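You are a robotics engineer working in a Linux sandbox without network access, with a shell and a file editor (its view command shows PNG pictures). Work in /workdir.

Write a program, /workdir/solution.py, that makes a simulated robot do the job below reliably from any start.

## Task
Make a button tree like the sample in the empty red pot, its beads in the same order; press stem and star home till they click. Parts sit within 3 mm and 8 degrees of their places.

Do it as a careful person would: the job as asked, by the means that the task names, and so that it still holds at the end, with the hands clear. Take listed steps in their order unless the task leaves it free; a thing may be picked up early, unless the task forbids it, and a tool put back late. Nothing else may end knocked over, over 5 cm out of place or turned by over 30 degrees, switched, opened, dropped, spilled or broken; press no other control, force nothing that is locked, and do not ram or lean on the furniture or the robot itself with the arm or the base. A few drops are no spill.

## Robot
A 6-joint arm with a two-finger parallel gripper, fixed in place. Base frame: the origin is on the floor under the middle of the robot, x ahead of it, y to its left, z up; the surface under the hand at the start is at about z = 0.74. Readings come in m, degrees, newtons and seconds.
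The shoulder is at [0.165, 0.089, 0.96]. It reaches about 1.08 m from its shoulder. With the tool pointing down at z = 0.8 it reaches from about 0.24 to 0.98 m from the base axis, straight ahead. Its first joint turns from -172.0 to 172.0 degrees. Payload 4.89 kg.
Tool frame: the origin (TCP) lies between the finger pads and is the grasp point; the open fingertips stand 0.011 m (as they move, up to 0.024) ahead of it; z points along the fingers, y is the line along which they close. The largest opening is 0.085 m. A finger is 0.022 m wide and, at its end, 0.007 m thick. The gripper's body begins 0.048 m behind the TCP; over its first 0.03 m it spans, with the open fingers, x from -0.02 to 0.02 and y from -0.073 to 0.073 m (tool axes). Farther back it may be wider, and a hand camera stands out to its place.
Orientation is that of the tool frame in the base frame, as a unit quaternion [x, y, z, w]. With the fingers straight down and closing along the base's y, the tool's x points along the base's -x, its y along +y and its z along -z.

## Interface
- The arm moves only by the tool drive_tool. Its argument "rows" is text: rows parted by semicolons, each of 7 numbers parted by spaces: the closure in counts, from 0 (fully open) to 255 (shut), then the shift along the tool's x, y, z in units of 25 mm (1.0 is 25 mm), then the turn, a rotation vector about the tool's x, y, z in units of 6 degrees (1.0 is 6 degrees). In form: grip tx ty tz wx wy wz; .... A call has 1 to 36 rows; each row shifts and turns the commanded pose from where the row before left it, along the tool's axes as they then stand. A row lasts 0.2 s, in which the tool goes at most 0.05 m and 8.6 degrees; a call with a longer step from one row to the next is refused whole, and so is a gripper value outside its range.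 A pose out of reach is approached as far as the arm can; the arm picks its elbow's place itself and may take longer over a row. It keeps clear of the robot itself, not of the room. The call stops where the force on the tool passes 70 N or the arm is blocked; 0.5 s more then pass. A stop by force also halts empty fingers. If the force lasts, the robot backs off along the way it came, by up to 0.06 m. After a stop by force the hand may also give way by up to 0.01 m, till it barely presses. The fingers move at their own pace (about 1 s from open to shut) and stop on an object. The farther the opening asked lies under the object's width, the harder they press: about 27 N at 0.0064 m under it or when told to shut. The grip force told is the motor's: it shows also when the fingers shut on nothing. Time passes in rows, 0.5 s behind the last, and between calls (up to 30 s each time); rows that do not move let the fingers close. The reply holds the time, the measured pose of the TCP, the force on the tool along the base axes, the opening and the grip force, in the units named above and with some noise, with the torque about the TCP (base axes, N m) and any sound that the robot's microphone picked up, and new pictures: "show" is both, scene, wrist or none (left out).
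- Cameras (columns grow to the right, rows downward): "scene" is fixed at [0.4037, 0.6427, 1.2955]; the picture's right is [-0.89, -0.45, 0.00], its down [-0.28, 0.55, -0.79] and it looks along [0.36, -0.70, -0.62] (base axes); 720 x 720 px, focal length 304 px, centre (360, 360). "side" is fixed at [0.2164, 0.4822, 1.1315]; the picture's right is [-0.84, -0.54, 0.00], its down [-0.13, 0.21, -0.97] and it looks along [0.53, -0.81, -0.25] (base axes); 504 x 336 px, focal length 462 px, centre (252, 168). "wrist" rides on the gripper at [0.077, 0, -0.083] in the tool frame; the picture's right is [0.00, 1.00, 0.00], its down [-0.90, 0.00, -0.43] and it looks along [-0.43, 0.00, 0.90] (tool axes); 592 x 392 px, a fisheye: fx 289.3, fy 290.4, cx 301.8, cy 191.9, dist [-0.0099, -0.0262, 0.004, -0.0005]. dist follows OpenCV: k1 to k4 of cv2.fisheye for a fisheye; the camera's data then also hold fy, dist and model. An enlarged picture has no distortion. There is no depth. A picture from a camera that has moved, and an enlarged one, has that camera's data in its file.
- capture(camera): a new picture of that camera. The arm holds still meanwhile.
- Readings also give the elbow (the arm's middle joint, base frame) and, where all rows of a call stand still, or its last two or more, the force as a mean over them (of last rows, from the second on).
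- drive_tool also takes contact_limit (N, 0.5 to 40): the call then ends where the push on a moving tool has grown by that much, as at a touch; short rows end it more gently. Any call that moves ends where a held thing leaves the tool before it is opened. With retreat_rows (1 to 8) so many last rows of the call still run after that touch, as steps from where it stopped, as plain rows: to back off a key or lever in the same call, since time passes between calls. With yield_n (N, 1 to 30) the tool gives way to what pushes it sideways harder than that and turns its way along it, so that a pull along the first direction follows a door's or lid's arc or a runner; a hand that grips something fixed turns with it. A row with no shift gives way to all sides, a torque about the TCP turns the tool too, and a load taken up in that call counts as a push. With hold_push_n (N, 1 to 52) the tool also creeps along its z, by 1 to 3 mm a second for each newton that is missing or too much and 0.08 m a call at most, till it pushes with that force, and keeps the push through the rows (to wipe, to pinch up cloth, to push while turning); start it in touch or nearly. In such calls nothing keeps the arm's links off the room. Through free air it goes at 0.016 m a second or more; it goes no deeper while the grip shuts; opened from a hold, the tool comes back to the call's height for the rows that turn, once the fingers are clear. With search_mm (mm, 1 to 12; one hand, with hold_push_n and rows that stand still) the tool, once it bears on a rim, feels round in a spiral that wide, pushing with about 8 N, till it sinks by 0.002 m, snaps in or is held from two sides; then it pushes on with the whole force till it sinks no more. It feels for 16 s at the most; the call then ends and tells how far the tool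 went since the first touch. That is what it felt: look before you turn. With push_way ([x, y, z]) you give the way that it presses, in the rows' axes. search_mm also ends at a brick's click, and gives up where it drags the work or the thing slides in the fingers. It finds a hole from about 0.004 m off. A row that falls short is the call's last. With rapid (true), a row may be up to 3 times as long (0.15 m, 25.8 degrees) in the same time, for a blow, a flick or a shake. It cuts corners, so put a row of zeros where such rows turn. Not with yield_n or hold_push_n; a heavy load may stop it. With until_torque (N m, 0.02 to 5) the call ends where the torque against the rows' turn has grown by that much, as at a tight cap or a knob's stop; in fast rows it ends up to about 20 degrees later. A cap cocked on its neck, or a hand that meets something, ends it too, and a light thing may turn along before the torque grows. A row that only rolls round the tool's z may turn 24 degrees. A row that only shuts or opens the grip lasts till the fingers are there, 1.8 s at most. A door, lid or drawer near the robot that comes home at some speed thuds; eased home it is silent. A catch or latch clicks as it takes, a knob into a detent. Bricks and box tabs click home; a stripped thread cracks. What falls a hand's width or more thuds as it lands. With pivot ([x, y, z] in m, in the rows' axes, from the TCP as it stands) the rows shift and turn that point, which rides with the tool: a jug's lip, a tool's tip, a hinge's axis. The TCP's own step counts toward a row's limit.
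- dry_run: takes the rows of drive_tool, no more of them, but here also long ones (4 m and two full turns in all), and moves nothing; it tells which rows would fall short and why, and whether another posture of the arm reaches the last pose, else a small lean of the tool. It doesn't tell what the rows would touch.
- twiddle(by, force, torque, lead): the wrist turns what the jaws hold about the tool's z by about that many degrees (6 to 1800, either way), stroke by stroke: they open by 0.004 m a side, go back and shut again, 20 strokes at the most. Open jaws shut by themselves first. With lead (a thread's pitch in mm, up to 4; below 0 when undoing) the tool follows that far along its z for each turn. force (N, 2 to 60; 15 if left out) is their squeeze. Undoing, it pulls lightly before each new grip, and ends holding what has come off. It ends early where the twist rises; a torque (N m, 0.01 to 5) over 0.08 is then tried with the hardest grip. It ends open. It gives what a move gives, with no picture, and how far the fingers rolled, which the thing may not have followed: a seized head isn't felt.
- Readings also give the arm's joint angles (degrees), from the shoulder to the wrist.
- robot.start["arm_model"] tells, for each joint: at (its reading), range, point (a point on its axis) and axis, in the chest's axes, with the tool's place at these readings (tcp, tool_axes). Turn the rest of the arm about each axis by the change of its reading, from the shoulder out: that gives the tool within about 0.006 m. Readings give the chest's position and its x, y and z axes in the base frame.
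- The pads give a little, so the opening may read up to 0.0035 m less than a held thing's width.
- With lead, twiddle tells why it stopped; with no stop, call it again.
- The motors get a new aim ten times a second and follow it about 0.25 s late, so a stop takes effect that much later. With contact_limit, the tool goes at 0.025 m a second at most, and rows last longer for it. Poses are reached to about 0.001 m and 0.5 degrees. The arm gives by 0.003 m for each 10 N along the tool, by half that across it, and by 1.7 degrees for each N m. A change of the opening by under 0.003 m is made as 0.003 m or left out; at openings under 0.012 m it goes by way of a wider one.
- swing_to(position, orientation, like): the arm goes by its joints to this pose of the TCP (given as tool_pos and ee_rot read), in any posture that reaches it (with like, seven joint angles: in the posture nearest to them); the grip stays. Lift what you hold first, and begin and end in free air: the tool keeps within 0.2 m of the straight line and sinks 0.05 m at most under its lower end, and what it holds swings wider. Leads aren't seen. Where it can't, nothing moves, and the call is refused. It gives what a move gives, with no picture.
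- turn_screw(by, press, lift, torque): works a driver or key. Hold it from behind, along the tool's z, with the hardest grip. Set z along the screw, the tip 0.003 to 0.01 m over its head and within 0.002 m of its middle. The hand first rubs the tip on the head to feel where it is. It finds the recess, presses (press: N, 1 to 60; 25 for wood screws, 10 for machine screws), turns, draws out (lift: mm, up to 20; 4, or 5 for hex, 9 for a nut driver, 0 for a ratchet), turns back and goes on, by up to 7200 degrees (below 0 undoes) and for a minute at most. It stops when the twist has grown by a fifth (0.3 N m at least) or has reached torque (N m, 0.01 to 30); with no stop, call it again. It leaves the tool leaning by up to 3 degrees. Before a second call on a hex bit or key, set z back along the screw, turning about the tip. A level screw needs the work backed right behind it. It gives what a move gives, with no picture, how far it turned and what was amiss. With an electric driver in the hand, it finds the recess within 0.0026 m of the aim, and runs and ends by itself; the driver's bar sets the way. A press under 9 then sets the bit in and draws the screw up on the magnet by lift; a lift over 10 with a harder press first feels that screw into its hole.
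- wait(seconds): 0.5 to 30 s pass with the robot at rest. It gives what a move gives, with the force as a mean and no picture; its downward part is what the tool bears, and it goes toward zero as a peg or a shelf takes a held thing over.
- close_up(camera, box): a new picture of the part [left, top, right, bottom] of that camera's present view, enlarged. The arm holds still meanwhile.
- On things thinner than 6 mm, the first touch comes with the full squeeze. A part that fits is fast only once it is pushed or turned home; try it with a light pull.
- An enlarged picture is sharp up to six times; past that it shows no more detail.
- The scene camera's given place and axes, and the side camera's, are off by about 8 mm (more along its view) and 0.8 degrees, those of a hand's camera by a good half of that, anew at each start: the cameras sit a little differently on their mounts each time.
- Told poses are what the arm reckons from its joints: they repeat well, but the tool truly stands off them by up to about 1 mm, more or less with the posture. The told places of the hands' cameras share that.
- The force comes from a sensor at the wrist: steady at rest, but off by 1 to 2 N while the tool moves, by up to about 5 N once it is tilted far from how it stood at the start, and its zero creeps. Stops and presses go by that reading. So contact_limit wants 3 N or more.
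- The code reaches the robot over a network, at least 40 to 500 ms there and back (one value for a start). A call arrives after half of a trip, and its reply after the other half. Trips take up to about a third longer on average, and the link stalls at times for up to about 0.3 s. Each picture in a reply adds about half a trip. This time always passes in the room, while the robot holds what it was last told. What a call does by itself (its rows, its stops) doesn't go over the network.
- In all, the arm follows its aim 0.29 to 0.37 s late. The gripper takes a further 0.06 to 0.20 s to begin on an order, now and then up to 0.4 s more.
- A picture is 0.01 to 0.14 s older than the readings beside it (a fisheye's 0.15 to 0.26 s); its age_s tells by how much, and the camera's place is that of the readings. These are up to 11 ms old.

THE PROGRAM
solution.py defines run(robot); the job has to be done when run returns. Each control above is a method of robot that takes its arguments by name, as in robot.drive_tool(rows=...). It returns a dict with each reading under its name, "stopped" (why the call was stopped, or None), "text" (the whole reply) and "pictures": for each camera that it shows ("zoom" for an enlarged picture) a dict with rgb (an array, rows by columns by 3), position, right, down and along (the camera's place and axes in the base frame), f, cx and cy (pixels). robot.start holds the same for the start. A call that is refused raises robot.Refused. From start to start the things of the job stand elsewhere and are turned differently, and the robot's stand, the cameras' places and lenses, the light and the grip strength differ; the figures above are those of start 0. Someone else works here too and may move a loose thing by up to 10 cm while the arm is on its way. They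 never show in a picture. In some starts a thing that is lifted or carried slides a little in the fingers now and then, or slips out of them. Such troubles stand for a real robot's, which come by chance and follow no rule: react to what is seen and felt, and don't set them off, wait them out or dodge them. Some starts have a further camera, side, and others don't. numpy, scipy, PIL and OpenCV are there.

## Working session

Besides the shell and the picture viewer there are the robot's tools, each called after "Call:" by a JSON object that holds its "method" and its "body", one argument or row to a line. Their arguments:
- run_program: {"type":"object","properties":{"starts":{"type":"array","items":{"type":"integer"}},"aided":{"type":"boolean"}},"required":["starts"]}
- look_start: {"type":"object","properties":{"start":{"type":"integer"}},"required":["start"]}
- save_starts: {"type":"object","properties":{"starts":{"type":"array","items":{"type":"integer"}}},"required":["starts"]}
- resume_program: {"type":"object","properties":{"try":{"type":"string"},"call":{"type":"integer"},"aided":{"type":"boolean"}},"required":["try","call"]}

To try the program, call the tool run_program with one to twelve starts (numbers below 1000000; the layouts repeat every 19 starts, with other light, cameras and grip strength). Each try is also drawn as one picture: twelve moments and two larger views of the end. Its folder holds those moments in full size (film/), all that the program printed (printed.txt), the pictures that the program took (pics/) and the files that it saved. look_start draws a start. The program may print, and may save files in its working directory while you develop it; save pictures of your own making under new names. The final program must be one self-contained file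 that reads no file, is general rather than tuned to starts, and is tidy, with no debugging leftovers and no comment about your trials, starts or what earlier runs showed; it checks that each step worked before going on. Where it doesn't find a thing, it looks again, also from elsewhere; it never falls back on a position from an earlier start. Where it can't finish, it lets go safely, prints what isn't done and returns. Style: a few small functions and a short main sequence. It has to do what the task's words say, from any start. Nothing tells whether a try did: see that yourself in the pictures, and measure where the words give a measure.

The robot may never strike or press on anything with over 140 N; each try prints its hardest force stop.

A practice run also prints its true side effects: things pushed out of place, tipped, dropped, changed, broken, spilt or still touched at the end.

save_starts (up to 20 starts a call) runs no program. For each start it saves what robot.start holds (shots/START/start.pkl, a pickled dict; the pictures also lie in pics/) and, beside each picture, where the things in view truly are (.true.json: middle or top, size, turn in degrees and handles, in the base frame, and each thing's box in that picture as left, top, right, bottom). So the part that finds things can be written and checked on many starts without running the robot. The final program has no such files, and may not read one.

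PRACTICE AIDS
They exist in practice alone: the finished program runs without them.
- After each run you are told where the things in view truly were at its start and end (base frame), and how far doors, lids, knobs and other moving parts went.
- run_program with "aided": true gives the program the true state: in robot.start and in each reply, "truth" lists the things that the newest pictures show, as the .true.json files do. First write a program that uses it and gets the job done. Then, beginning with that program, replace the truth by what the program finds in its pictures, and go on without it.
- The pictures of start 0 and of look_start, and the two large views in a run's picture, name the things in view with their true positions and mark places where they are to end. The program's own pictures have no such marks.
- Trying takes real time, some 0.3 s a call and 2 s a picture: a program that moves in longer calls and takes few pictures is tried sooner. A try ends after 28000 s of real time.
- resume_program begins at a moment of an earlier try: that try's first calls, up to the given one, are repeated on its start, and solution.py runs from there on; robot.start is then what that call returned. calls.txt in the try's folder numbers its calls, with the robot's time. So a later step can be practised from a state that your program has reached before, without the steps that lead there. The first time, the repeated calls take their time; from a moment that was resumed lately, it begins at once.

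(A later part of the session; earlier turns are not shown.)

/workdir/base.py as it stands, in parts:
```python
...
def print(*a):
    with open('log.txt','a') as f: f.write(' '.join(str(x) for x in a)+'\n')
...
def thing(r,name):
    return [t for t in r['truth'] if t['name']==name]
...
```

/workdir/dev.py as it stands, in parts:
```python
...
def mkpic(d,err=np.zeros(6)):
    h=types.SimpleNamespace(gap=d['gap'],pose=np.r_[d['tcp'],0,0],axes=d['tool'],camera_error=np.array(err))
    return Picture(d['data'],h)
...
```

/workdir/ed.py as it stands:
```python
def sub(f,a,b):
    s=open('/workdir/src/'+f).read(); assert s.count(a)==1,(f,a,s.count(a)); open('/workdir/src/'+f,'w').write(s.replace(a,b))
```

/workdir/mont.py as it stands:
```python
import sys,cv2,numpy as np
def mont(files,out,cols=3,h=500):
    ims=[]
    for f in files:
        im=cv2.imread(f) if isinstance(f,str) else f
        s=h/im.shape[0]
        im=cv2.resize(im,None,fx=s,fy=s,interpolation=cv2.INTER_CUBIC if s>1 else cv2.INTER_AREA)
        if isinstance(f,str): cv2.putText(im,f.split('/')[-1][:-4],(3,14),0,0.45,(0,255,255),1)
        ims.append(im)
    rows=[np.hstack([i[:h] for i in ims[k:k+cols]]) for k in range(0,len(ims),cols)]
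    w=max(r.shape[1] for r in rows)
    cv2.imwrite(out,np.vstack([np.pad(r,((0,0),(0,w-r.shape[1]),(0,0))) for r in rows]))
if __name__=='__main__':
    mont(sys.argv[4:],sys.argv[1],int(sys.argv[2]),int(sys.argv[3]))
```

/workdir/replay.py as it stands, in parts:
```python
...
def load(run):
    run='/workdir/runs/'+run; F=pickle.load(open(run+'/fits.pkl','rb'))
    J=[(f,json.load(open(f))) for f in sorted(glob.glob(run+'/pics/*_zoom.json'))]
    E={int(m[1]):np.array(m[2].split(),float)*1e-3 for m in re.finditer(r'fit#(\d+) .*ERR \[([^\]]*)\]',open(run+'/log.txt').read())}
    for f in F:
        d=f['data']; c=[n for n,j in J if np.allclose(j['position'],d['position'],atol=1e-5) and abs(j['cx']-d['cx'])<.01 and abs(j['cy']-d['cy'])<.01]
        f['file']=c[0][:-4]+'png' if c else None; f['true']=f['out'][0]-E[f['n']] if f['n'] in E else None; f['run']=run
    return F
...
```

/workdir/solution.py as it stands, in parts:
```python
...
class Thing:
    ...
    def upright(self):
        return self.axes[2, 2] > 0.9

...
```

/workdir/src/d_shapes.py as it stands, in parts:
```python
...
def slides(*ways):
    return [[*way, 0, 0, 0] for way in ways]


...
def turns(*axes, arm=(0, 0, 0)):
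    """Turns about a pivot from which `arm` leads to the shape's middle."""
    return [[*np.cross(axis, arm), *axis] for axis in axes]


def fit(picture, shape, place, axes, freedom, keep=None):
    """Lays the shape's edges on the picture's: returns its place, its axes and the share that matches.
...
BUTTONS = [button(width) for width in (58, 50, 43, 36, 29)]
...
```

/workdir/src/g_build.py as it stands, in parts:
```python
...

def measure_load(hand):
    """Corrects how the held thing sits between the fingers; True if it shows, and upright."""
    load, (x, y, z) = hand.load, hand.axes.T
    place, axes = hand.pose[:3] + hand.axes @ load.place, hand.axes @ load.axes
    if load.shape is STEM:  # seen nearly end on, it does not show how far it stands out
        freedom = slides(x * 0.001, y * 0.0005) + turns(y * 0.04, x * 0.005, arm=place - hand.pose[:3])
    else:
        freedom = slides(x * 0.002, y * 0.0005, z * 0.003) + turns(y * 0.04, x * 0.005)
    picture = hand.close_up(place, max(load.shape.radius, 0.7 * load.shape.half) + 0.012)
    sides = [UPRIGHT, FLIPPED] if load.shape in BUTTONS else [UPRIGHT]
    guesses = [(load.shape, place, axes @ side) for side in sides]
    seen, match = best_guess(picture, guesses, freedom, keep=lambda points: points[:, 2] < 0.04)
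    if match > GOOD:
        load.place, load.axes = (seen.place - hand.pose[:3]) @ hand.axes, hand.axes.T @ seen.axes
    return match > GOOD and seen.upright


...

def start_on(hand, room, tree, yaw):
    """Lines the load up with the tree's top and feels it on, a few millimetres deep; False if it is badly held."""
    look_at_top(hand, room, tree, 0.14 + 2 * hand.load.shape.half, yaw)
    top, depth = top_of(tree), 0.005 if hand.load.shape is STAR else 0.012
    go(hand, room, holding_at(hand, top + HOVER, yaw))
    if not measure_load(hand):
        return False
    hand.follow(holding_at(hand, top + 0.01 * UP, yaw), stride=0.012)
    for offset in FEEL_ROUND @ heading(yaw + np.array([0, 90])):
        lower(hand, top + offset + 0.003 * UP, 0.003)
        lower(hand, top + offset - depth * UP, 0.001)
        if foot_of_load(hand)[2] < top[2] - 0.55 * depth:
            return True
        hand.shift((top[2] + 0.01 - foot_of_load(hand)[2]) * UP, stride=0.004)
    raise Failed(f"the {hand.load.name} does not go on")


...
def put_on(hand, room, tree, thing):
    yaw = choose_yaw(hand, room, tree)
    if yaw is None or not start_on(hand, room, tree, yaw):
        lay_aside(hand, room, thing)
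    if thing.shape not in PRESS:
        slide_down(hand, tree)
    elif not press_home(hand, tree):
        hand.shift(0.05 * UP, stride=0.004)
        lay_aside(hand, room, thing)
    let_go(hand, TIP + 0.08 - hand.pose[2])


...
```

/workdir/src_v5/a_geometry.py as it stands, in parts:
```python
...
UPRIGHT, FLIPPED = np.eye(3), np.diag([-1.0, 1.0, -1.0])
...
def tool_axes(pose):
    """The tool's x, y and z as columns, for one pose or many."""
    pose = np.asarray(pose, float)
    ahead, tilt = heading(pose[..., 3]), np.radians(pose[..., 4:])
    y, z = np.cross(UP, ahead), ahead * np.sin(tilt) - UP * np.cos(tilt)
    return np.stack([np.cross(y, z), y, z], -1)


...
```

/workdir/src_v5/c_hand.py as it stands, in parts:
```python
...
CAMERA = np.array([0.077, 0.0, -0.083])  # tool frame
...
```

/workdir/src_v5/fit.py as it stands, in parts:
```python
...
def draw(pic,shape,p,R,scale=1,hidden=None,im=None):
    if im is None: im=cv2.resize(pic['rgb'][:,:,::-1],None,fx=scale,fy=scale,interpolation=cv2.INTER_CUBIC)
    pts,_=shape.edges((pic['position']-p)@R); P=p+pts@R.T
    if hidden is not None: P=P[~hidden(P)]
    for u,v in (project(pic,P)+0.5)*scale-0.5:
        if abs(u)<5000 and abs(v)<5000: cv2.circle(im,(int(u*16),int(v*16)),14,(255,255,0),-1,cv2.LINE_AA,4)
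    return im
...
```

Call:
{"method": "run_program", "body": {
  "starts": [300,301,302,303,304,305,306,307,308,309,310,311]
}}

```text
start 300: the program ran to its end; ended at 741 s after 316 calls; force stops 0; side effects: none; picture: runs/036_start300/film.png
truly, at the start (base frame, m): empty tree pot middle [0.551, -0.135, 0.763], turned 0.0 degrees; trunk reel middle [0.754, -0.192, 0.753], turned -162.0 degrees; largest tree button middle [0.74, 0.005, 0.745], turned -138.0 degrees; barrel bead middle [0.48, -0.009, 0.748], turned -20.0 degrees; large tree button middle [0.497, -0.257, 0.745], turned 174.0 degrees; barrel bead middle [0.443, -0.107, 0.748], turned -13.0 degrees; medium tree button middle [0.854, -0.051, 0.745], turned 165.0 degrees; barrel bead middle [0.587, 0.035, 0.748], turned -138.0 degrees; small tree button middle [0.403, -0.256, 0.744], turned 43.0 degrees; barrel bead middle [0.744, 0.08, 0.748], turned -121.0 degrees; smallest tree button middle [0.82, -0.177, 0.744], turned -6.0 degrees; barrel bead middle [0.867, 0.007, 0.748], turned -55.0 degrees; tree stem middle [0.696, -0.391, 0.839], turned -106.0 degrees; tree star middle [0.646, -0.377, 0.786], turned -106.0 degrees; large turntable middle [0.61, 0.168, 0.757], turned -65.0 degrees; long spacer middle [0.55, 0.297, 0.762], turned -90.0 degrees
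truly, at the end (base frame, m): empty tree pot middle [0.551, -0.135, 0.763], turned 0.0 degrees; trunk reel middle [0.551, -0.135, 0.799], turned -160.0 degrees; largest tree button middle [0.551, -0.135, 0.816], turned -158.0 degrees; barrel bead middle [0.551, -0.135, 0.829], turned -9.0 degrees; large tree button middle [0.551, -0.134, 0.841], turned 171.0 degrees; barrel bead middle [0.551, -0.135, 0.853], turned -9.0 degrees; medium tree button middle [0.551, -0.135, 0.866], turned 135.0 degrees; barrel bead middle [0.551, -0.135, 0.878], turned -165.0 degrees; small tree button middle [0.551, -0.135, 0.891], turned 41.0 degrees; barrel bead middle [0.552, -0.135, 0.903], turned -172.0 degrees; smallest tree button middle [0.551, -0.134, 0.916], turned -6.0 degrees; barrel bead middle [0.552, -0.135, 0.928], turned -84.0 degrees; tree stem middle [0.551, -0.135, 0.855], turned -25.0 degrees; tree star middle [0.552, -0.135, 0.958], turned 0.0 degrees
The tree is done.

start 301: the program ran to its end; ended at 836 s after 340 calls; force stops 0; side effects: none; picture: runs/036_start301/film.png
truly, at the start (base frame, m): empty tree pot middle [0.677, -0.273, 0.763], turned -169.0 degrees; trunk reel middle [0.519, -0.422, 0.753], turned -151.0 degrees; largest tree button middle [0.697, -0.167, 0.745], turned 24.0 degrees; barrel bead middle [0.595, -0.283, 0.748], turned -83.0 degrees; large tree button middle [0.804, -0.381, 0.745], turned -61.0 degrees; barrel bead middle [0.689, -0.371, 0.748], turned 86.0 degrees; medium tree button middle [0.839, -0.52, 0.745], turned 140.0 degrees; barrel bead middle [0.51, -0.242, 0.748], turned -80.0 degrees; small tree button middle [0.399, -0.454, 0.744], turned -147.0 degrees; barrel bead middle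 [0.495, -0.308, 0.748], turned -174.0 degrees; smallest tree button middle [0.61, -0.38, 0.744], turned 35.0 degrees; barrel bead middle [0.447, -0.348, 0.748], turned -68.0 degrees; tree stem middle [0.665, -0.512, 0.839], turned -83.0 degrees; tree star middle [0.613, -0.518, 0.786], turned -83.0 degrees
truly, at the end (base frame, m): empty tree pot middle [0.759, -0.303, 0.763], turned -172.0 degrees; trunk reel middle [0.759, -0.303, 0.799], turned -151.0 degrees; largest tree button middle [0.758, -0.303, 0.816], turned 21.0 degrees; barrel bead middle [0.758, -0.302, 0.829], turned -76.0 degrees; large tree button middle [0.758, -0.302, 0.841], turned -32.0 degrees; barrel bead middle [0.758, -0.303, 0.853], turned 71.0 degrees; medium tree button middle [0.758, -0.302, 0.866], turned -159.0 degrees; barrel bead middle [0.758, -0.302, 0.878], turned -80.0 degrees; small tree button middle [0.758, -0.302, 0.891], turned -146.0 degrees; barrel bead middle [0.759, -0.303, 0.903], turned -175.0 degrees; smallest tree button middle [0.758, -0.303, 0.916], turned 35.0 degrees; barrel bead middle [0.758, -0.303, 0.928], turned -66.0 degrees; tree stem middle [0.758, -0.303, 0.855], turned -33.0 degrees; tree star middle [0.758, -0.303, 0.958], turned 0.0 degrees; long spacer middle [0.55, 0.147, 0.762], turned -90.0 degrees; large turntable middle [0.61, 0.018, 0.757], turned -65.0 degrees
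The tree is done.

start 302: the program ran to its end; ended at 976 s after 418 calls; force stops 0; side effects: none; picture: runs/036_start302/film.png
truly, at the start (base frame, m): empty tree pot middle [0.802, -0.097, 0.763], turned 8.0 degrees; trunk reel middle [0.651, -0.033, 0.753], turned -58.0 degrees; largest tree button middle [0.949, -0.4, 0.745], turned -155.0 degrees; barrel bead middle [0.924, -0.102, 0.748], turned -37.0 degrees; large tree button middle [0.779, -0.208, 0.745], turned 80.0 degrees; barrel bead middle [0.615, -0.244, 0.748], turned 116.0 degrees; medium tree button middle [0.909, 0.035, 0.745], turned -26.0 degrees; barrel bead middle [0.644, -0.091, 0.748], turned -27.0 degrees; small tree button middle [0.912, -0.292, 0.744], turned 136.0 degrees; barrel bead middle [0.843, -0.232, 0.748], turned 85.0 degrees; smallest tree button middle [0.559, -0.107, 0.744], turned -49.0 degrees; barrel bead middle [0.736, 0.03, 0.748], turned 49.0 degrees; tree stem middle [0.827, -0.317, 0.839], turned -91.0 degrees; tree star middle [0.775, -0.316, 0.786], turned -91.0 degrees; large turntable middle [0.71, 0.168, 0.757], turned -65.0 degrees; long spacer middle [0.65, 0.297, 0.762], turned -90.0 degrees
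truly, at the end (base frame, m): empty tree pot middle [0.802, -0.097, 0.763], turned 8.0 degrees; trunk reel middle [0.802, -0.098, 0.799], turned -71.0 degrees; largest tree button middle [0.802, -0.098, 0.816], turned -60.0 degrees; barrel bead middle [0.802, -0.097, 0.829], turned -73.0 degrees; large tree button middle [0.802, -0.098, 0.841], turned 54.0 degrees; barrel bead middle [0.802, -0.098, 0.853], turned 124.0 degrees; medium tree button middle [0.802, -0.097, 0.866], turned -46.0 degrees; barrel bead middle [0.802, -0.098, 0.878], turned -22.0 degrees; small tree button middle [0.802, -0.098, 0.891], turned 158.0 degrees; barrel bead middle [0.802, -0.097, 0.903], turned 80.0 degrees; smallest tree button middle [0.802, -0.098, 0.916], turned -47.0 degrees; barrel bead middle [0.803, -0.098, 0.928], turned 60.0 degrees; tree stem middle [0.802, -0.097, 0.855], turned -31.0 degrees; tree star middle [0.802, -0.098, 0.958], turned 0.0 degrees
Once more: the button has to be taken anew.
Once more: the button slipped out.
Once more: the button has to be taken anew.
The tree is done.

start 303: the program ran to its end; ended at 743 s after 316 calls; force stops 0; side effects: none; picture: runs/036_start303/film.png
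truly, at the start (base frame, m): empty tree pot middle [0.861, -0.203, 0.763], turned -154.0 degrees; trunk reel middle [0.972, -0.136, 0.753], turned 140.0 degrees; largest tree button middle [0.636, -0.443, 0.745], turned 41.0 degrees; barrel bead middle [0.918, -0.06, 0.748], turned -56.0 degrees; large tree button middle [0.527, -0.191, 0.745], turned -98.0 degrees; barrel bead middle [0.772, -0.398, 0.748], turned 93.0 degrees; medium tree button middle [0.937, -0.365, 0.745], turned 7.0 degrees; barrel bead middle [0.688, -0.263, 0.748], turned 102.0 degrees; small tree button middle [0.865, -0.494, 0.744], turned 2.0 degrees; barrel bead middle [0.586, -0.231, 0.748], turned -57.0 degrees; smallest tree button middle [0.673, -0.31, 0.744], turned 148.0 degrees; barrel bead middle [0.685, -0.096, 0.748], turned -82.0 degrees; tree stem middle [0.785, -0.461, 0.839], turned -92.0 degrees; tree star middle [0.733, -0.459, 0.786], turned -92.0 degrees; large turntable middle [0.71, 0.068, 0.757], turned -65.0 degrees
truly, at the end (base frame, m): empty tree pot middle [0.861, -0.203, 0.763], turned -154.0 degrees; trunk reel middle [0.861, -0.203, 0.799], turned 131.0 degrees; largest tree button middle [0.861, -0.203, 0.816], turned 44.0 degrees; barrel bead middle [0.861, -0.203, 0.829], turned -63.0 degrees; large tree button middle [0.861, -0.203, 0.841], turned -98.0 degrees; barrel bead middle [0.861, -0.203, 0.853], turned 19.0 degrees; medium tree button middle [0.861, -0.203, 0.866], turned 19.0 degrees; barrel bead middle [0.861, -0.203, 0.878], turned 59.0 degrees; small tree button middle [0.86, -0.203, 0.891], turned 72.0 degrees; barrel bead middle [0.86, -0.203, 0.903], turned -58.0 degrees; smallest tree button middle [0.86, -0.203, 0.916], turned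 147.0 degrees; barrel bead middle [0.861, -0.203, 0.928], turned -81.0 degrees; tree stem middle [0.861, -0.203, 0.855], turned -33.0 degrees; tree star middle [0.861, -0.203, 0.958], turned 0.0 degrees
The tree is done.

start 304: the program ran to its end; ended at 789 s after 345 calls; force stops 0; side effects: none; picture: runs/036_start304/film.png
truly, at the start (base frame, m): empty tree pot middle [0.458, -0.27, 0.763], turned -95.0 degrees; trunk reel middle [0.918, -0.099, 0.753], turned 71.0 degrees; largest tree button middle [0.811, -0.508, 0.745], turned -101.0 degrees; barrel bead middle [0.763, -0.288, 0.748], turned -88.0 degrees; large tree button middle [0.565, -0.267, 0.745], turned 176.0 degrees; barrel bead middle [0.855, -0.1, 0.748], turned 87.0 degrees; medium tree button middle [0.799, -0.412, 0.745], turned -127.0 degrees; barrel bead middle [0.8, -0.225, 0.748], turned 86.0 degrees; small tree button middle [0.593, -0.438, 0.744], turned -26.0 degrees; barrel bead middle [0.678, -0.302, 0.748], turned 147.0 degrees; smallest tree button middle [0.871, -0.379, 0.744], turned -79.0 degrees; barrel bead middle [0.908, -0.168, 0.748], turned 126.0 degrees; tree stem middle [0.721, -0.377, 0.839], turned -54.0 degrees; tree star middle [0.678, -0.408, 0.786], turned -54.0 degrees
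truly, at the end (base frame, m): empty tree pot middle [0.458, -0.27, 0.763], turned -95.0 degrees; trunk reel middle [0.458, -0.27, 0.799], turned 85.0 degrees; largest tree button middle [0.458, -0.27, 0.816], turned -53.0 degrees; barrel bead middle [0.458, -0.27, 0.829], turned -85.0 degrees; large tree button middle [0.458, -0.27, 0.841], turned 137.0 degrees; barrel bead middle [0.458, -0.27, 0.853], turned 49.0 degrees; medium tree button middle [0.458, -0.27, 0.866], turned -127.0 degrees; barrel bead middle [0.458, -0.27, 0.878], turned 81.0 degrees; small tree button middle [0.458, -0.271, 0.891], turned -25.0 degrees; barrel bead middle [0.459, -0.271, 0.903], turned 146.0 degrees; smallest tree button middle [0.459, -0.271, 0.916], turned -80.0 degrees; barrel bead middle [0.459, -0.271, 0.928], turned 157.0 degrees; tree stem middle [0.458, -0.27, 0.855], turned -54.0 degrees; tree star middle [0.458, -0.271, 0.958], turned 0.0 degrees
Once more: the bead is not where it was.
The tree is done.

start 305: the program ran to its end; ended at 794 s after 341 calls; force stops 0; side effects: none; picture: runs/036_start305/film.png
truly, at the start (base frame, m): empty tree pot middle [0.732, -0.165, 0.763], turned -7.0 degrees; trunk reel middle [0.588, -0.263, 0.753], turned -18.0 degrees; largest tree button middle [0.46, -0.406, 0.745], turned 73.0 degrees; barrel bead middle [0.87, -0.046, 0.748], turned -58.0 degrees; large tree button middle [0.555, -0.363, 0.745], turned -177.0 degrees; barrel bead middle [0.479, -0.022, 0.748], turned 52.0 degrees; medium tree button middle [0.92, -0.442, 0.745], turned 102.0 degrees; barrel bead middle [0.792, -0.257, 0.748], turned -67.0 degrees; small tree button middle [0.506, -0.115, 0.744], turned -180.0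 degrees; barrel bead middle [0.918, -0.145, 0.748], turned -51.0 degrees; smallest tree button middle [0.593, -0.199, 0.744], turned 113.0 degrees; barrel bead middle [0.723, -0.275, 0.748], turned -85.0 degrees; tree stem middle [0.824, -0.365, 0.839], turned -119.0 degrees; tree star middle [0.779, -0.34, 0.786], turned -119.0 degrees
truly, at the end (base frame, m): empty tree pot middle [0.732, -0.165, 0.763], turned -7.0 degrees; trunk reel middle [0.732, -0.165, 0.799], turned -25.0 degrees; largest tree button middle [0.733, -0.165, 0.816], turned 93.0 degrees; barrel bead middle [0.733, -0.165, 0.829], turned -54.0 degrees; large tree button middle [0.733, -0.165, 0.841], turned -175.0 degrees; barrel bead middle [0.733, -0.165, 0.853], turned 49.0 degrees; medium tree button middle [0.733, -0.165, 0.866], turned 172.0 degrees; barrel bead middle [0.733, -0.166, 0.878], turned -86.0 degrees; small tree button middle [0.733, -0.166, 0.891], turned -180.0 degrees; barrel bead middle [0.733, -0.166, 0.903], turned -51.0 degrees; smallest tree button middle [0.733, -0.166, 0.916], turned 113.0 degrees; barrel bead middle [0.733, -0.166, 0.928], turned -57.0 degrees; tree stem middle [0.733, -0.166, 0.855], turned -89.0 degrees; tree star middle [0.733, -0.166, 0.958], turned -180.0 degrees
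Once more: the reel is not where it was.
The tree is done.

start 306: the program ran to its end; ended at 727 s after 318 calls; force stops 0; side effects: none; picture: runs/036_start306/film.png
truly, at the start (base frame, m): empty tree pot middle [0.825, -0.311, 0.763], turned 112.0 degrees; trunk reel middle [0.713, -0.087, 0.753], turned -24.0 degrees; largest tree button middle [0.888, -0.047, 0.745], turned 69.0 degrees; barrel bead middle [0.88, -0.188, 0.748], turned -22.0 degrees; large tree button middle [0.497, -0.404, 0.745], turned -73.0 degrees; barrel bead middle [0.661, -0.345, 0.748], turned -23.0 degrees; medium tree button middle [0.576, -0.24, 0.745], turned 103.0 degrees; barrel bead middle [0.839, -0.201, 0.748], turned -143.0 degrees; small tree button middle [0.702, -0.192, 0.744], turned 15.0 degrees; barrel bead middle [0.482, -0.198, 0.748], turned -34.0 degrees; smallest tree button middle [0.652, -0.532, 0.744], turned -26.0 degrees; barrel bead middle [0.782, -0.162, 0.748], turned 46.0 degrees; tree stem middle [0.809, -0.459, 0.839], turned -104.0 degrees; tree star middle [0.758, -0.447, 0.786], turned -104.0 degrees; large turntable middle [0.66, 0.068, 0.757], turned -65.0 degrees; small turntable middle [0.817, 0.081, 0.754], turned -130.0 degrees
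truly, at the end (base frame, m): empty tree pot middle [0.825, -0.311, 0.763], turned 112.0 degrees; trunk reel middle [0.825, -0.311, 0.799], turned -15.0 degrees; largest tree button middle [0.825, -0.311, 0.816], turned 52.0 degrees; barrel bead middle [0.825, -0.311, 0.829], turned -23.0 degrees; large tree button middle [0.825, -0.311, 0.841], turned -69.0 degrees; barrel bead middle [0.826, -0.311, 0.853], turned -17.0 degrees; medium tree button middle [0.825, -0.311, 0.866], turned 100.0 degrees; barrel bead middle [0.825, -0.311, 0.878], turned -159.0 degrees; small tree button middle [0.826, -0.312, 0.891], turned 17.0 degrees; barrel bead middle [0.826, -0.311, 0.903], turned -35.0 degrees; smallest tree button middle [0.825, -0.312, 0.916], turned 62.0 degrees; barrel bead middle [0.825, -0.311, 0.928], turned 43.0 degrees; tree stem middle [0.826, -0.311, 0.855], turned -45.0 degrees; tree star middle [0.826, -0.311, 0.958], turned 0.0 degrees
The tree is done.

start 307: the program ran to its end; ended at 757 s after 318 calls; force stops 0; side effects: none; picture: runs/036_start307/film.png
truly, at the start (base frame, m): empty tree pot middle [0.439, -0.058, 0.763], turned 116.0 degrees; trunk reel middle [0.862, -0.042, 0.753], turned -17.0 degrees; largest tree button middle [0.81, -0.352, 0.745], turned -46.0 degrees; barrel bead middle [0.739, -0.247, 0.748], turned 100.0 degrees; large tree button middle [0.681, -0.135, 0.745], turned -29.0 degrees; barrel bead middle [0.524, -0.415, 0.748], turned 72.0 degrees; medium tree button middle [0.865, -0.117, 0.745], turned -30.0 degrees; barrel bead middle [0.635, -0.203, 0.748], turned -125.0 degrees; small tree button middle [0.561, -0.366, 0.744], turned 77.0 degrees; barrel bead middle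 [0.533, -0.105, 0.748], turned 50.0 degrees; smallest tree button middle [0.69, -0.447, 0.744], turned 35.0 degrees; barrel bead middle [0.611, -0.073, 0.748], turned 64.0 degrees; tree stem middle [0.687, -0.324, 0.839], turned -64.0 degrees; tree star middle [0.64, -0.347, 0.786], turned -64.0 degrees; large turntable middle [0.61, 0.118, 0.757], turned -65.0 degrees; long spacer middle [0.55, 0.247, 0.762], turned -90.0 degrees
truly, at the end (base frame, m): empty tree pot middle [0.439, -0.058, 0.763], turned 116.0 degrees; trunk reel middle [0.44, -0.058, 0.799], turned -30.0 degrees; largest tree button middle [0.439, -0.058, 0.816], turned -46.0 degrees; barrel bead middle [0.439, -0.058, 0.829], turned 93.0 degrees; large tree button middle [0.44, -0.058, 0.841], turned -29.0 degrees; barrel bead middle [0.439, -0.058, 0.853], turned 39.0 degrees; medium tree button middle [0.44, -0.058, 0.866], turned -30.0 degrees; barrel bead middle [0.439, -0.058, 0.878], turned -120.0 degrees; small tree button middle [0.439, -0.058, 0.891], turned 79.0 degrees; barrel bead middle [0.44, -0.058, 0.903], turned 30.0 degrees; smallest tree button middle [0.44, -0.058, 0.916], turned 163.0 degrees; barrel bead middle [0.44, -0.058, 0.928], turned 62.0 degrees; tree stem middle [0.44, -0.058, 0.855], turned -65.0 degrees; tree star middle [0.44, -0.058, 0.958], turned 0.0 degrees
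The tree is done.

start 308: the program ran to its end; ended at 746 s after 326 calls; force stops 0; side effects: none; picture: runs/036_start308/film.png
truly, at the start (base frame, m): empty tree pot middle [0.634, -0.036, 0.763], turned -30.0 degrees; trunk reel middle [0.795, -0.175, 0.753], turned 132.0 degrees; largest tree button middle [0.4, -0.123, 0.745], turned -119.0 degrees; barrel bead middle [0.64, 0.054, 0.748], turned 76.0 degrees; large tree button middle [0.493, 0.045, 0.745], turned 34.0 degrees; barrel bead middle [0.693, -0.128, 0.748], turned 80.0 degrees; medium tree button middle [0.772, -0.006, 0.745], turned 94.0 degrees; barrel bead middle [0.51, -0.044, 0.748], turned 152.0 degrees; small tree button middle [0.726, -0.189, 0.744], turned -58.0 degrees; barrel bead middle [0.832, 0.022, 0.748], turned 22.0 degrees; smallest tree button middle [0.888, -0.352, 0.744], turned 24.0 degrees; barrel bead middle [0.846, 0.096, 0.748], turned -7.0 degrees; tree stem middle [0.732, -0.26, 0.839], turned -78.0 degrees; tree star middle [0.681, -0.27, 0.786], turned -78.0 degrees; large turntable middle [0.61, 0.218, 0.757], turned -65.0 degrees; stem holder middle [0.706, -0.265, 0.757], turned -78.0 degrees
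truly, at the end (base frame, m): empty tree pot middle [0.634, -0.036, 0.763], turned -30.0 degrees; trunk reel middle [0.634, -0.036, 0.799], turned 136.0 degrees; largest tree button middle [0.634, -0.036, 0.816], turned -112.0 degrees; barrel bead middle [0.634, -0.036, 0.829], turned 35.0 degrees; large tree button middle [0.634, -0.036, 0.841], turned 36.0 degrees; barrel bead middle [0.634, -0.036, 0.853], turned 80.0 degrees; medium tree button middle [0.634, -0.036, 0.866], turned 103.0 degrees; barrel bead middle [0.634, -0.036, 0.878], turned 155.0 degrees; small tree button middle [0.634, -0.036, 0.891], turned 1.0 degrees; barrel bead middle [0.635, -0.036, 0.903], turned 21.0 degrees; smallest tree button middle [0.634, -0.037, 0.916], turned 95.0 degrees; barrel bead middle [0.634, -0.036, 0.928], turned -6.0 degrees; tree stem middle [0.634, -0.036, 0.855], turned -40.0 degrees; tree star middle [0.635, -0.036, 0.958], turned 0.0 degrees
The tree is done.

start 309: the program ran to its end; ended at 781 s after 320 calls; force stops 0; side effects: none; picture: runs/036_start309/film.png
truly, at the start (base frame, m): empty tree pot middle [0.804, -0.139, 0.763], turned -11.0 degrees; trunk reel middle [0.602, -0.156, 0.753], turned 129.0 degrees; largest tree button middle [0.46, -0.359, 0.745], turned 19.0 degrees; barrel bead middle [0.527, -0.102, 0.748], turned -7.0 degrees; large tree button middle [0.56, -0.322, 0.745], turned -170.0 degrees; barrel bead middle [0.647, -0.533, 0.748], turned -120.0 degrees; medium tree button middle [0.71, -0.27, 0.745], turned -125.0 degrees; barrel bead middle [0.796, -0.323, 0.748], turned -36.0 degrees; small tree button middle [0.369, -0.343, 0.744], turned -71.0 degrees; barrel bead middle [0.514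, -0.198, 0.748], turned -52.0 degrees; smallest tree button middle [0.69, -0.483, 0.744], turned -92.0 degrees; barrel bead middle [0.63, -0.322, 0.748], turned -132.0 degrees; tree stem middle [0.816, -0.445, 0.839], turned -107.0 degrees; tree star middle [0.766, -0.429, 0.786], turned -107.0 degrees
truly, at the end (base frame, m): empty tree pot middle [0.804, -0.139, 0.763], turned -11.0 degrees; trunk reel middle [0.804, -0.139, 0.799], turned 127.0 degrees; largest tree button middle [0.804, -0.139, 0.816], turned 23.0 degrees; barrel bead middle [0.804, -0.139, 0.829], turned 3.0 degrees; large tree button middle [0.804, -0.139, 0.841], turned -174.0 degrees; barrel bead middle [0.804, -0.139, 0.853], turned -69.0 degrees; medium tree button middle [0.804, -0.139, 0.866], turned -128.0 degrees; barrel bead middle [0.804, -0.139, 0.878], turned -40.0 degrees; small tree button middle [0.804, -0.139, 0.891], turned -70.0 degrees; barrel bead middle [0.804, -0.139, 0.903], turned -52.0 degrees; smallest tree button middle [0.804, -0.139, 0.916], turned -92.0 degrees; barrel bead middle [0.804, -0.139, 0.928], turned -133.0 degrees; tree stem middle [0.804, -0.139, 0.855], turned -108.0 degrees; tree star middle [0.804, -0.139, 0.958], turned 180.0 degrees; long spacer middle [0.55, 0.147, 0.762], turned -90.0 degrees; large turntable middle [0.61, 0.018, 0.757], turned -65.0 degrees
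The tree is done.

start 310: the program ran to its end; ended at 723 s after 318 calls; force stops 0; side effects: none; picture: runs/036_start310/film.png
truly, at the start (base frame, m): empty tree pot middle [0.691, -0.168, 0.763], turned 13.0 degrees; trunk reel middle [0.501, -0.257, 0.753], turned -16.0 degrees; largest tree button middle [0.373, -0.396, 0.745], turned 164.0 degrees; barrel bead middle [0.814, -0.103, 0.748], turned -10.0 degrees; large tree button middle [0.771, -0.284, 0.745], turned 177.0 degrees; barrel bead middle [0.67, -0.056, 0.748], turned -147.0 degrees; medium tree button middle [0.847, -0.335, 0.745], turned -152.0 degrees; barrel bead middle [0.554, -0.079, 0.748], turned 149.0 degrees; small tree button middle [0.627, -0.294, 0.744], turned 65.0 degrees; barrel bead middle [0.524, -0.176, 0.748], turned 10.0 degrees; smallest tree button middle [0.444, -0.255, 0.744], turned 151.0 degrees; barrel bead middle [0.614, -0.348, 0.748], turned 68.0 degrees; tree stem middle [0.704, -0.449, 0.839], turned -111.0 degrees; tree star middle [0.656, -0.43, 0.786], turned -111.0 degrees; large turntable middle [0.61, 0.068, 0.757], turned -65.0 degrees; long spacer middle [0.55, 0.197, 0.762], turned -90.0 degrees
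truly, at the end (base frame, m): empty tree pot middle [0.691, -0.168, 0.763], turned 13.0 degrees; trunk reel middle [0.692, -0.168, 0.799], turned -25.0 degrees; largest tree button middle [0.691, -0.168, 0.816], turned 164.0 degrees; barrel bead middle [0.691, -0.169, 0.829], turned 15.0 degrees; large tree button middle [0.692, -0.168, 0.841], turned 173.0 degrees; barrel bead middle [0.691, -0.168, 0.853], turned -138.0 degrees; medium tree button middle [0.692, -0.168, 0.866], turned -153.0 degrees; barrel bead middle [0.691, -0.168, 0.878], turned 149.0 degrees; small tree button middle [0.692, -0.168, 0.891], turned 23.0 degrees; barrel bead middle [0.691, -0.169, 0.903], turned 10.0 degrees; smallest tree button middle [0.692, -0.168, 0.916], turned 150.0 degrees; barrel bead middle [0.692, -0.169, 0.928], turned 80.0 degrees; tree stem middle [0.692, -0.169, 0.855], turned -61.0 degrees; tree star middle [0.692, -0.169, 0.958], turned 180.0 degrees
The tree is done.

start 311: the program ran to its end; ended at 782 s after 316 calls; force stops 0; side effects: none; picture: runs/036_start311/film.png
truly, at the start (base frame, m): empty tree pot middle [0.801, -0.179, 0.763], turned -87.0 degrees; trunk reel middle [0.904, -0.092, 0.753], turned -116.0 degrees; largest tree button middle [0.816, -0.313, 0.745], turned 6.0 degrees; barrel bead middle [0.748, -0.017, 0.748], turned -111.0 degrees; large tree button middle [0.658, -0.222, 0.745], turned -179.0 degrees; barrel bead middle [0.576, -0.12, 0.748], turned 43.0 degrees; medium tree button middle [0.544, -0.306, 0.745], turned 86.0 degrees; barrel bead middle [0.732, -0.098, 0.748], turned 147.0 degrees; small tree button middle [0.939, -0.245, 0.744], turned 2.0 degrees; barrel bead middle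 [0.873, -0.041, 0.748], turned 79.0 degrees; smallest tree button middle [0.799, -0.056, 0.744], turned 89.0 degrees; barrel bead middle [0.881, -0.181, 0.748], turned -80.0 degrees; tree stem middle [0.762, -0.424, 0.839], turned -116.0 degrees; tree star middle [0.716, -0.4, 0.786], turned -116.0 degrees
truly, at the end (base frame, m): empty tree pot middle [0.801, -0.179, 0.763], turned -87.0 degrees; trunk reel middle [0.8, -0.179, 0.799], turned -84.0 degrees; largest tree button middle [0.801, -0.179, 0.816], turned 9.0 degrees; barrel bead middle [0.8, -0.18, 0.829], turned -124.0 degrees; large tree button middle [0.8, -0.179, 0.841], turned -178.0 degrees; barrel bead middle [0.801, -0.179, 0.853], turned 34.0 degrees; medium tree button middle [0.801, -0.179, 0.866], turned 83.0 degrees; barrel bead middle [0.8, -0.18, 0.878], turned 143.0 degrees; small tree button middle [0.801, -0.179, 0.891], turned -40.0 degrees; barrel bead middle [0.8, -0.179, 0.903], turned 73.0 degrees; smallest tree button middle [0.8, -0.179, 0.916], turned 89.0 degrees; barrel bead middle [0.801, -0.179, 0.928], turned -120.0 degrees; tree stem middle [0.801, -0.179, 0.855], turned -46.0 degrees; tree star middle [0.801, -0.179, 0.958], turned 180.0 degrees
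The tree is done.
```

```bash
cd /workdir; head -c 1500 runs/036_start302/calls.txt | cut -c1-120 | head -8; awk '{print substr($0,1,110)}' runs/036_start302/calls.txt | sed -n 108,132p; ls runs/036_start302/pics | grep png | sed -n 40,60p | tr '\n' ' '; echo; ls runs/036_start301/pics | grep png | sed -n 1,32p | tr '\n' ' '
```

```text
1 3.0 s drive_tool
2 3.0 s capture
3 5.8 s drive_tool
4 5.9 s capture
5 9.2 s drive_tool
6 9.2 s capture
7 13.1 s drive_tool
8 13.2 s capture
108 255.3 s drive_tool
109 255.3 s close_up
110 257.2 s drive_tool
111 263.1 s drive_tool
112 263.2 s close_up
113 265.1 s drive_tool
114 268.3 s drive_tool
115 269.9 s drive_tool
116 272.4 s drive_tool
117 277.1 s drive_tool
118 277.2 s close_up
119 280.2 s drive_tool
120 280.2 s close_up
121 287.0 s drive_tool
122 291.9 s drive_tool
123 293.2 s drive_tool
124 295.8 s drive_tool
125 300.7 s drive_tool
126 300.8 s close_up
127 305.0 s drive_tool
128 305.1 s close_up
129 308.3 s drive_tool
130 308.4 s close_up
131 312.7 s drive_tool
132 312.8 s capture
101_zoom.png 104_zoom.png 115_zoom.png 118_zoom.png 125_zoom.png 127_zoom.png 137_zoom.png 141_zoom.png 148_zoom.png 150_zoom.png 157_zoom.png 159_zoom.png 162_zoom.png 164_wrist.png 166_wrist.png 168_wrist.png 170_wrist.png 173_wrist.png 175_wrist.png 177_zoom.png 181_zoom.png 
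000_scene.png 000_side.png 000_wrist.png 002_wrist.png 005_wrist.png 008_wrist.png 010_wrist.png 013_wrist.png 015_wrist.png 018_wrist.png 021_zoom.png 024_zoom.png 026_zoom.png 029_zoom.png 032_zoom.png 035_zoom.png 038_zoom.png 041_wrist.png 043_wrist.png 046_wrist.png 048_wrist.png 051_wrist.png 053_wrist.png 056_zoom.png 058_zoom.png 061_zoom.png 063_zoom.png 066_zoom.png 069_zoom.png 071_zoom.png 074_zoom.png 077_zoom.png 
```

View /workdir/runs/036_start301/film.png

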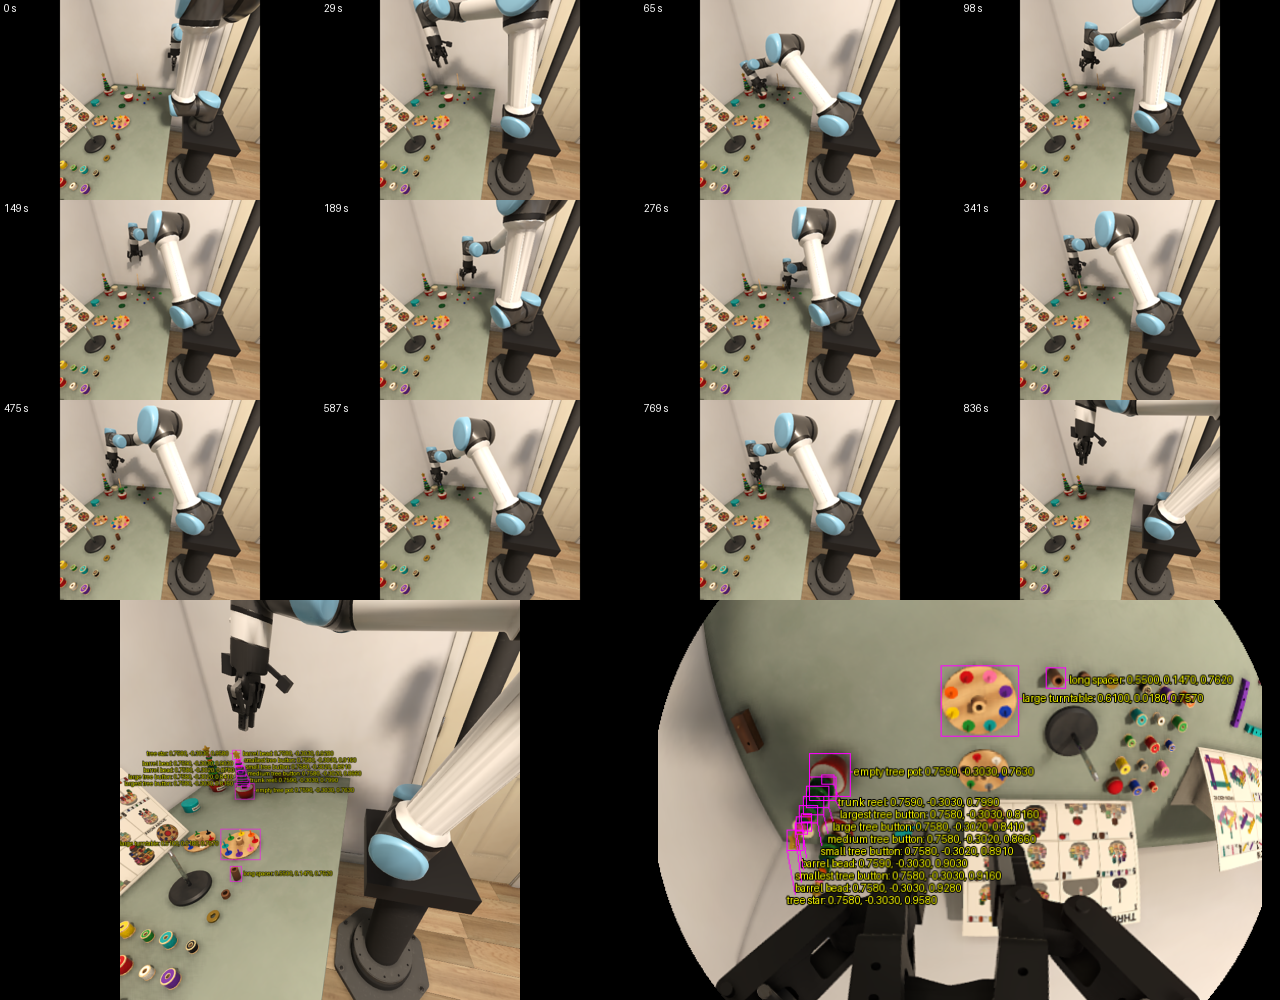

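```bash
cd /workdir && P=runs/036_start301/pics; Q=runs/036_start302/pics; python3 mont.py /tmp/h.png 4 300 $P/029_zoom.png $P/032_zoom.png $P/035_zoom.png $P/038_zoom.png $Q/141_zoom.png $Q/148_zoom.png $Q/150_zoom.png $Q/177_zoom.png; python3 - <<'E'
import json
for n in ('032','035','038'): print(n,json.load(open(f'/workdir/runs/036_start301/pics/{n}_zoom.json'))['position'])
E
```

```text
032 [0.6928, -0.3231, 1.027]
035 [0.7335, -0.1983, 0.962]
038 [0.6742, -0.2692, 0.9328]
```

View /tmp/h.png

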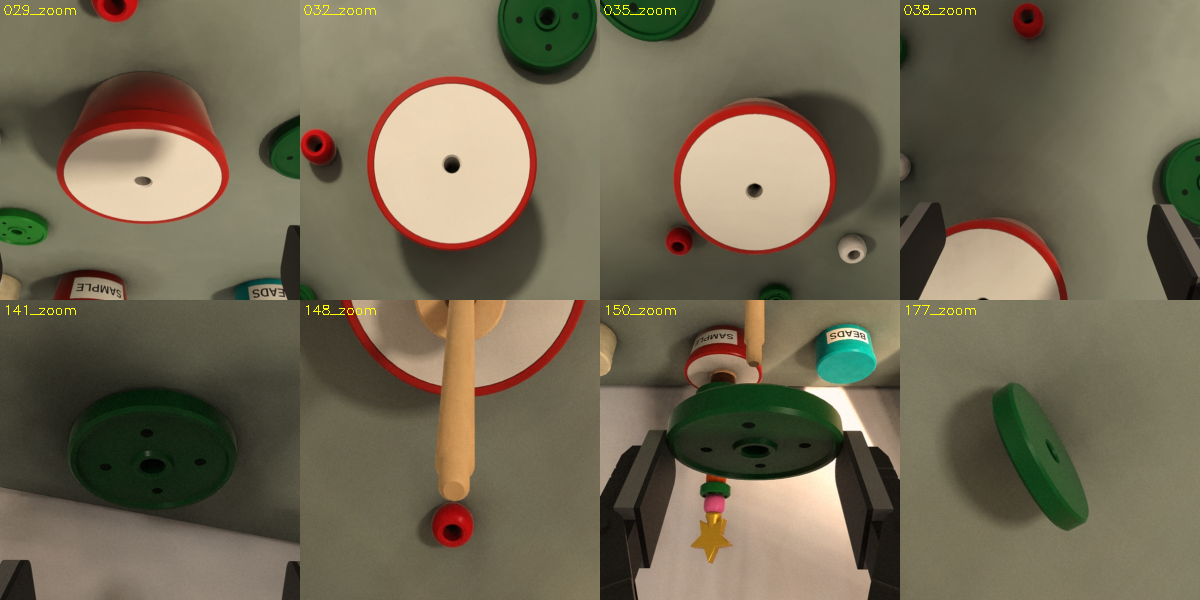

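```bash
cd /workdir && cat > /tmp/f3.py <<'E'
import sys; sys.path.insert(0,'/workdir')
from replay import *
def zoom(run,n,gap):
    j=json.load(open(f'/workdir/runs/{run}/pics/{n}_zoom.json')); j={k:(np.array(v) if isinstance(v,list) else v) for k,v in j.items()}
    j['rgb']=np.array(Image.open(f'/workdir/runs/{run}/pics/{n}_zoom.png').convert('RGB')); return j
j=zoom('036_start302',150,0.0576)
tool=tool_axes(np.array([0,0,0,0,25.])); tcp=j['position']-tool@CAMERA; print(tcp)
p=mkpic(dict(gap=0.0576,tcp=tcp,tool=tool,data=j))
x,y,z=tool.T
f0=[f for f in load('034_start207') if f['n']==100][0]; place=tcp+(f0['out'][0]-f0['tcp'])
fr=slides(x*0.004,y*0.004,z*0.006)+turns(y*0.04,x*0.01)
ims=[]
for ax in (UPRIGHT,FLIPPED):
    o=fit(p,BUTTONS[0],place,ax,fr); print(o[0]-place,o[2]); ims.append(draw(p,BUTTONS[0],*o[:2]))
cv2.imwrite('/tmp/h.png',np.hstack(ims))
E
python3 /tmp/f3.py
```

```text
[ 0.7989 -0.097   0.9876]
[ 0.015  -0.0016  0.0061] 0.5504363307085223
[ 0.0154 -0.0015  0.0059] 0.742132567536558
```

```bash
cd /workdir && cp solution.py /workdir/v/solution_036.py && python3 - <<'E'
from ed import sub
sub('g_build.py','''def measure_load(hand):
    """Corrects how the held thing sits between the fingers; True if it shows, and upright."""
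''','''def measure_load(hand, lay_upright):
    """Corrects how the held thing sits between the fingers; True if it shows, and upright.

    A button that stood on its rim may turn out to be held upside down.
    """
''')
sub('g_build.py','''    sides = [UPRIGHT, FLIPPED] if load.shape in BUTTONS else [UPRIGHT]
''','''    sides = [UPRIGHT, FLIPPED] if load.shape in BUTTONS and not lay_upright else [UPRIGHT]
''')
sub('g_build.py','def start_on(hand, room, tree, yaw):','def start_on(hand, room, tree, thing, yaw):')
sub('g_build.py','    if not measure_load(hand):','    if not measure_load(hand, thing.upright):')
sub('g_build.py','not start_on(hand, room, tree, yaw):','not start_on(hand, room, tree, thing, yaw):')
E
./mk.sh; diff v/solution_036.py solution.py
```

```text
1381 solution.py
1136,1137c1136,1140
< def measure_load(hand):
<     """Corrects how the held thing sits between the fingers; True if it shows, and upright."""
---
> def measure_load(hand, lay_upright):
>     """Corrects how the held thing sits between the fingers; True if it shows, and upright.
> 
>     A button that stood on its rim may turn out to be held upside down.
>     """
1145c1148
<     sides = [UPRIGHT, FLIPPED] if load.shape in BUTTONS else [UPRIGHT]
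---
>     sides = [UPRIGHT, FLIPPED] if load.shape in BUTTONS and not lay_upright else [UPRIGHT]
1220c1223
< def start_on(hand, room, tree, yaw):
---
> def start_on(hand, room, tree, thing, yaw):
1225c1228
<     if not measure_load(hand):
---
>     if not measure_load(hand, thing.upright):
1257c1260
<     if yaw is None or not start_on(hand, room, tree, yaw):
---
>     if yaw is None or not start_on(hand, room, tree, thing, yaw):
```

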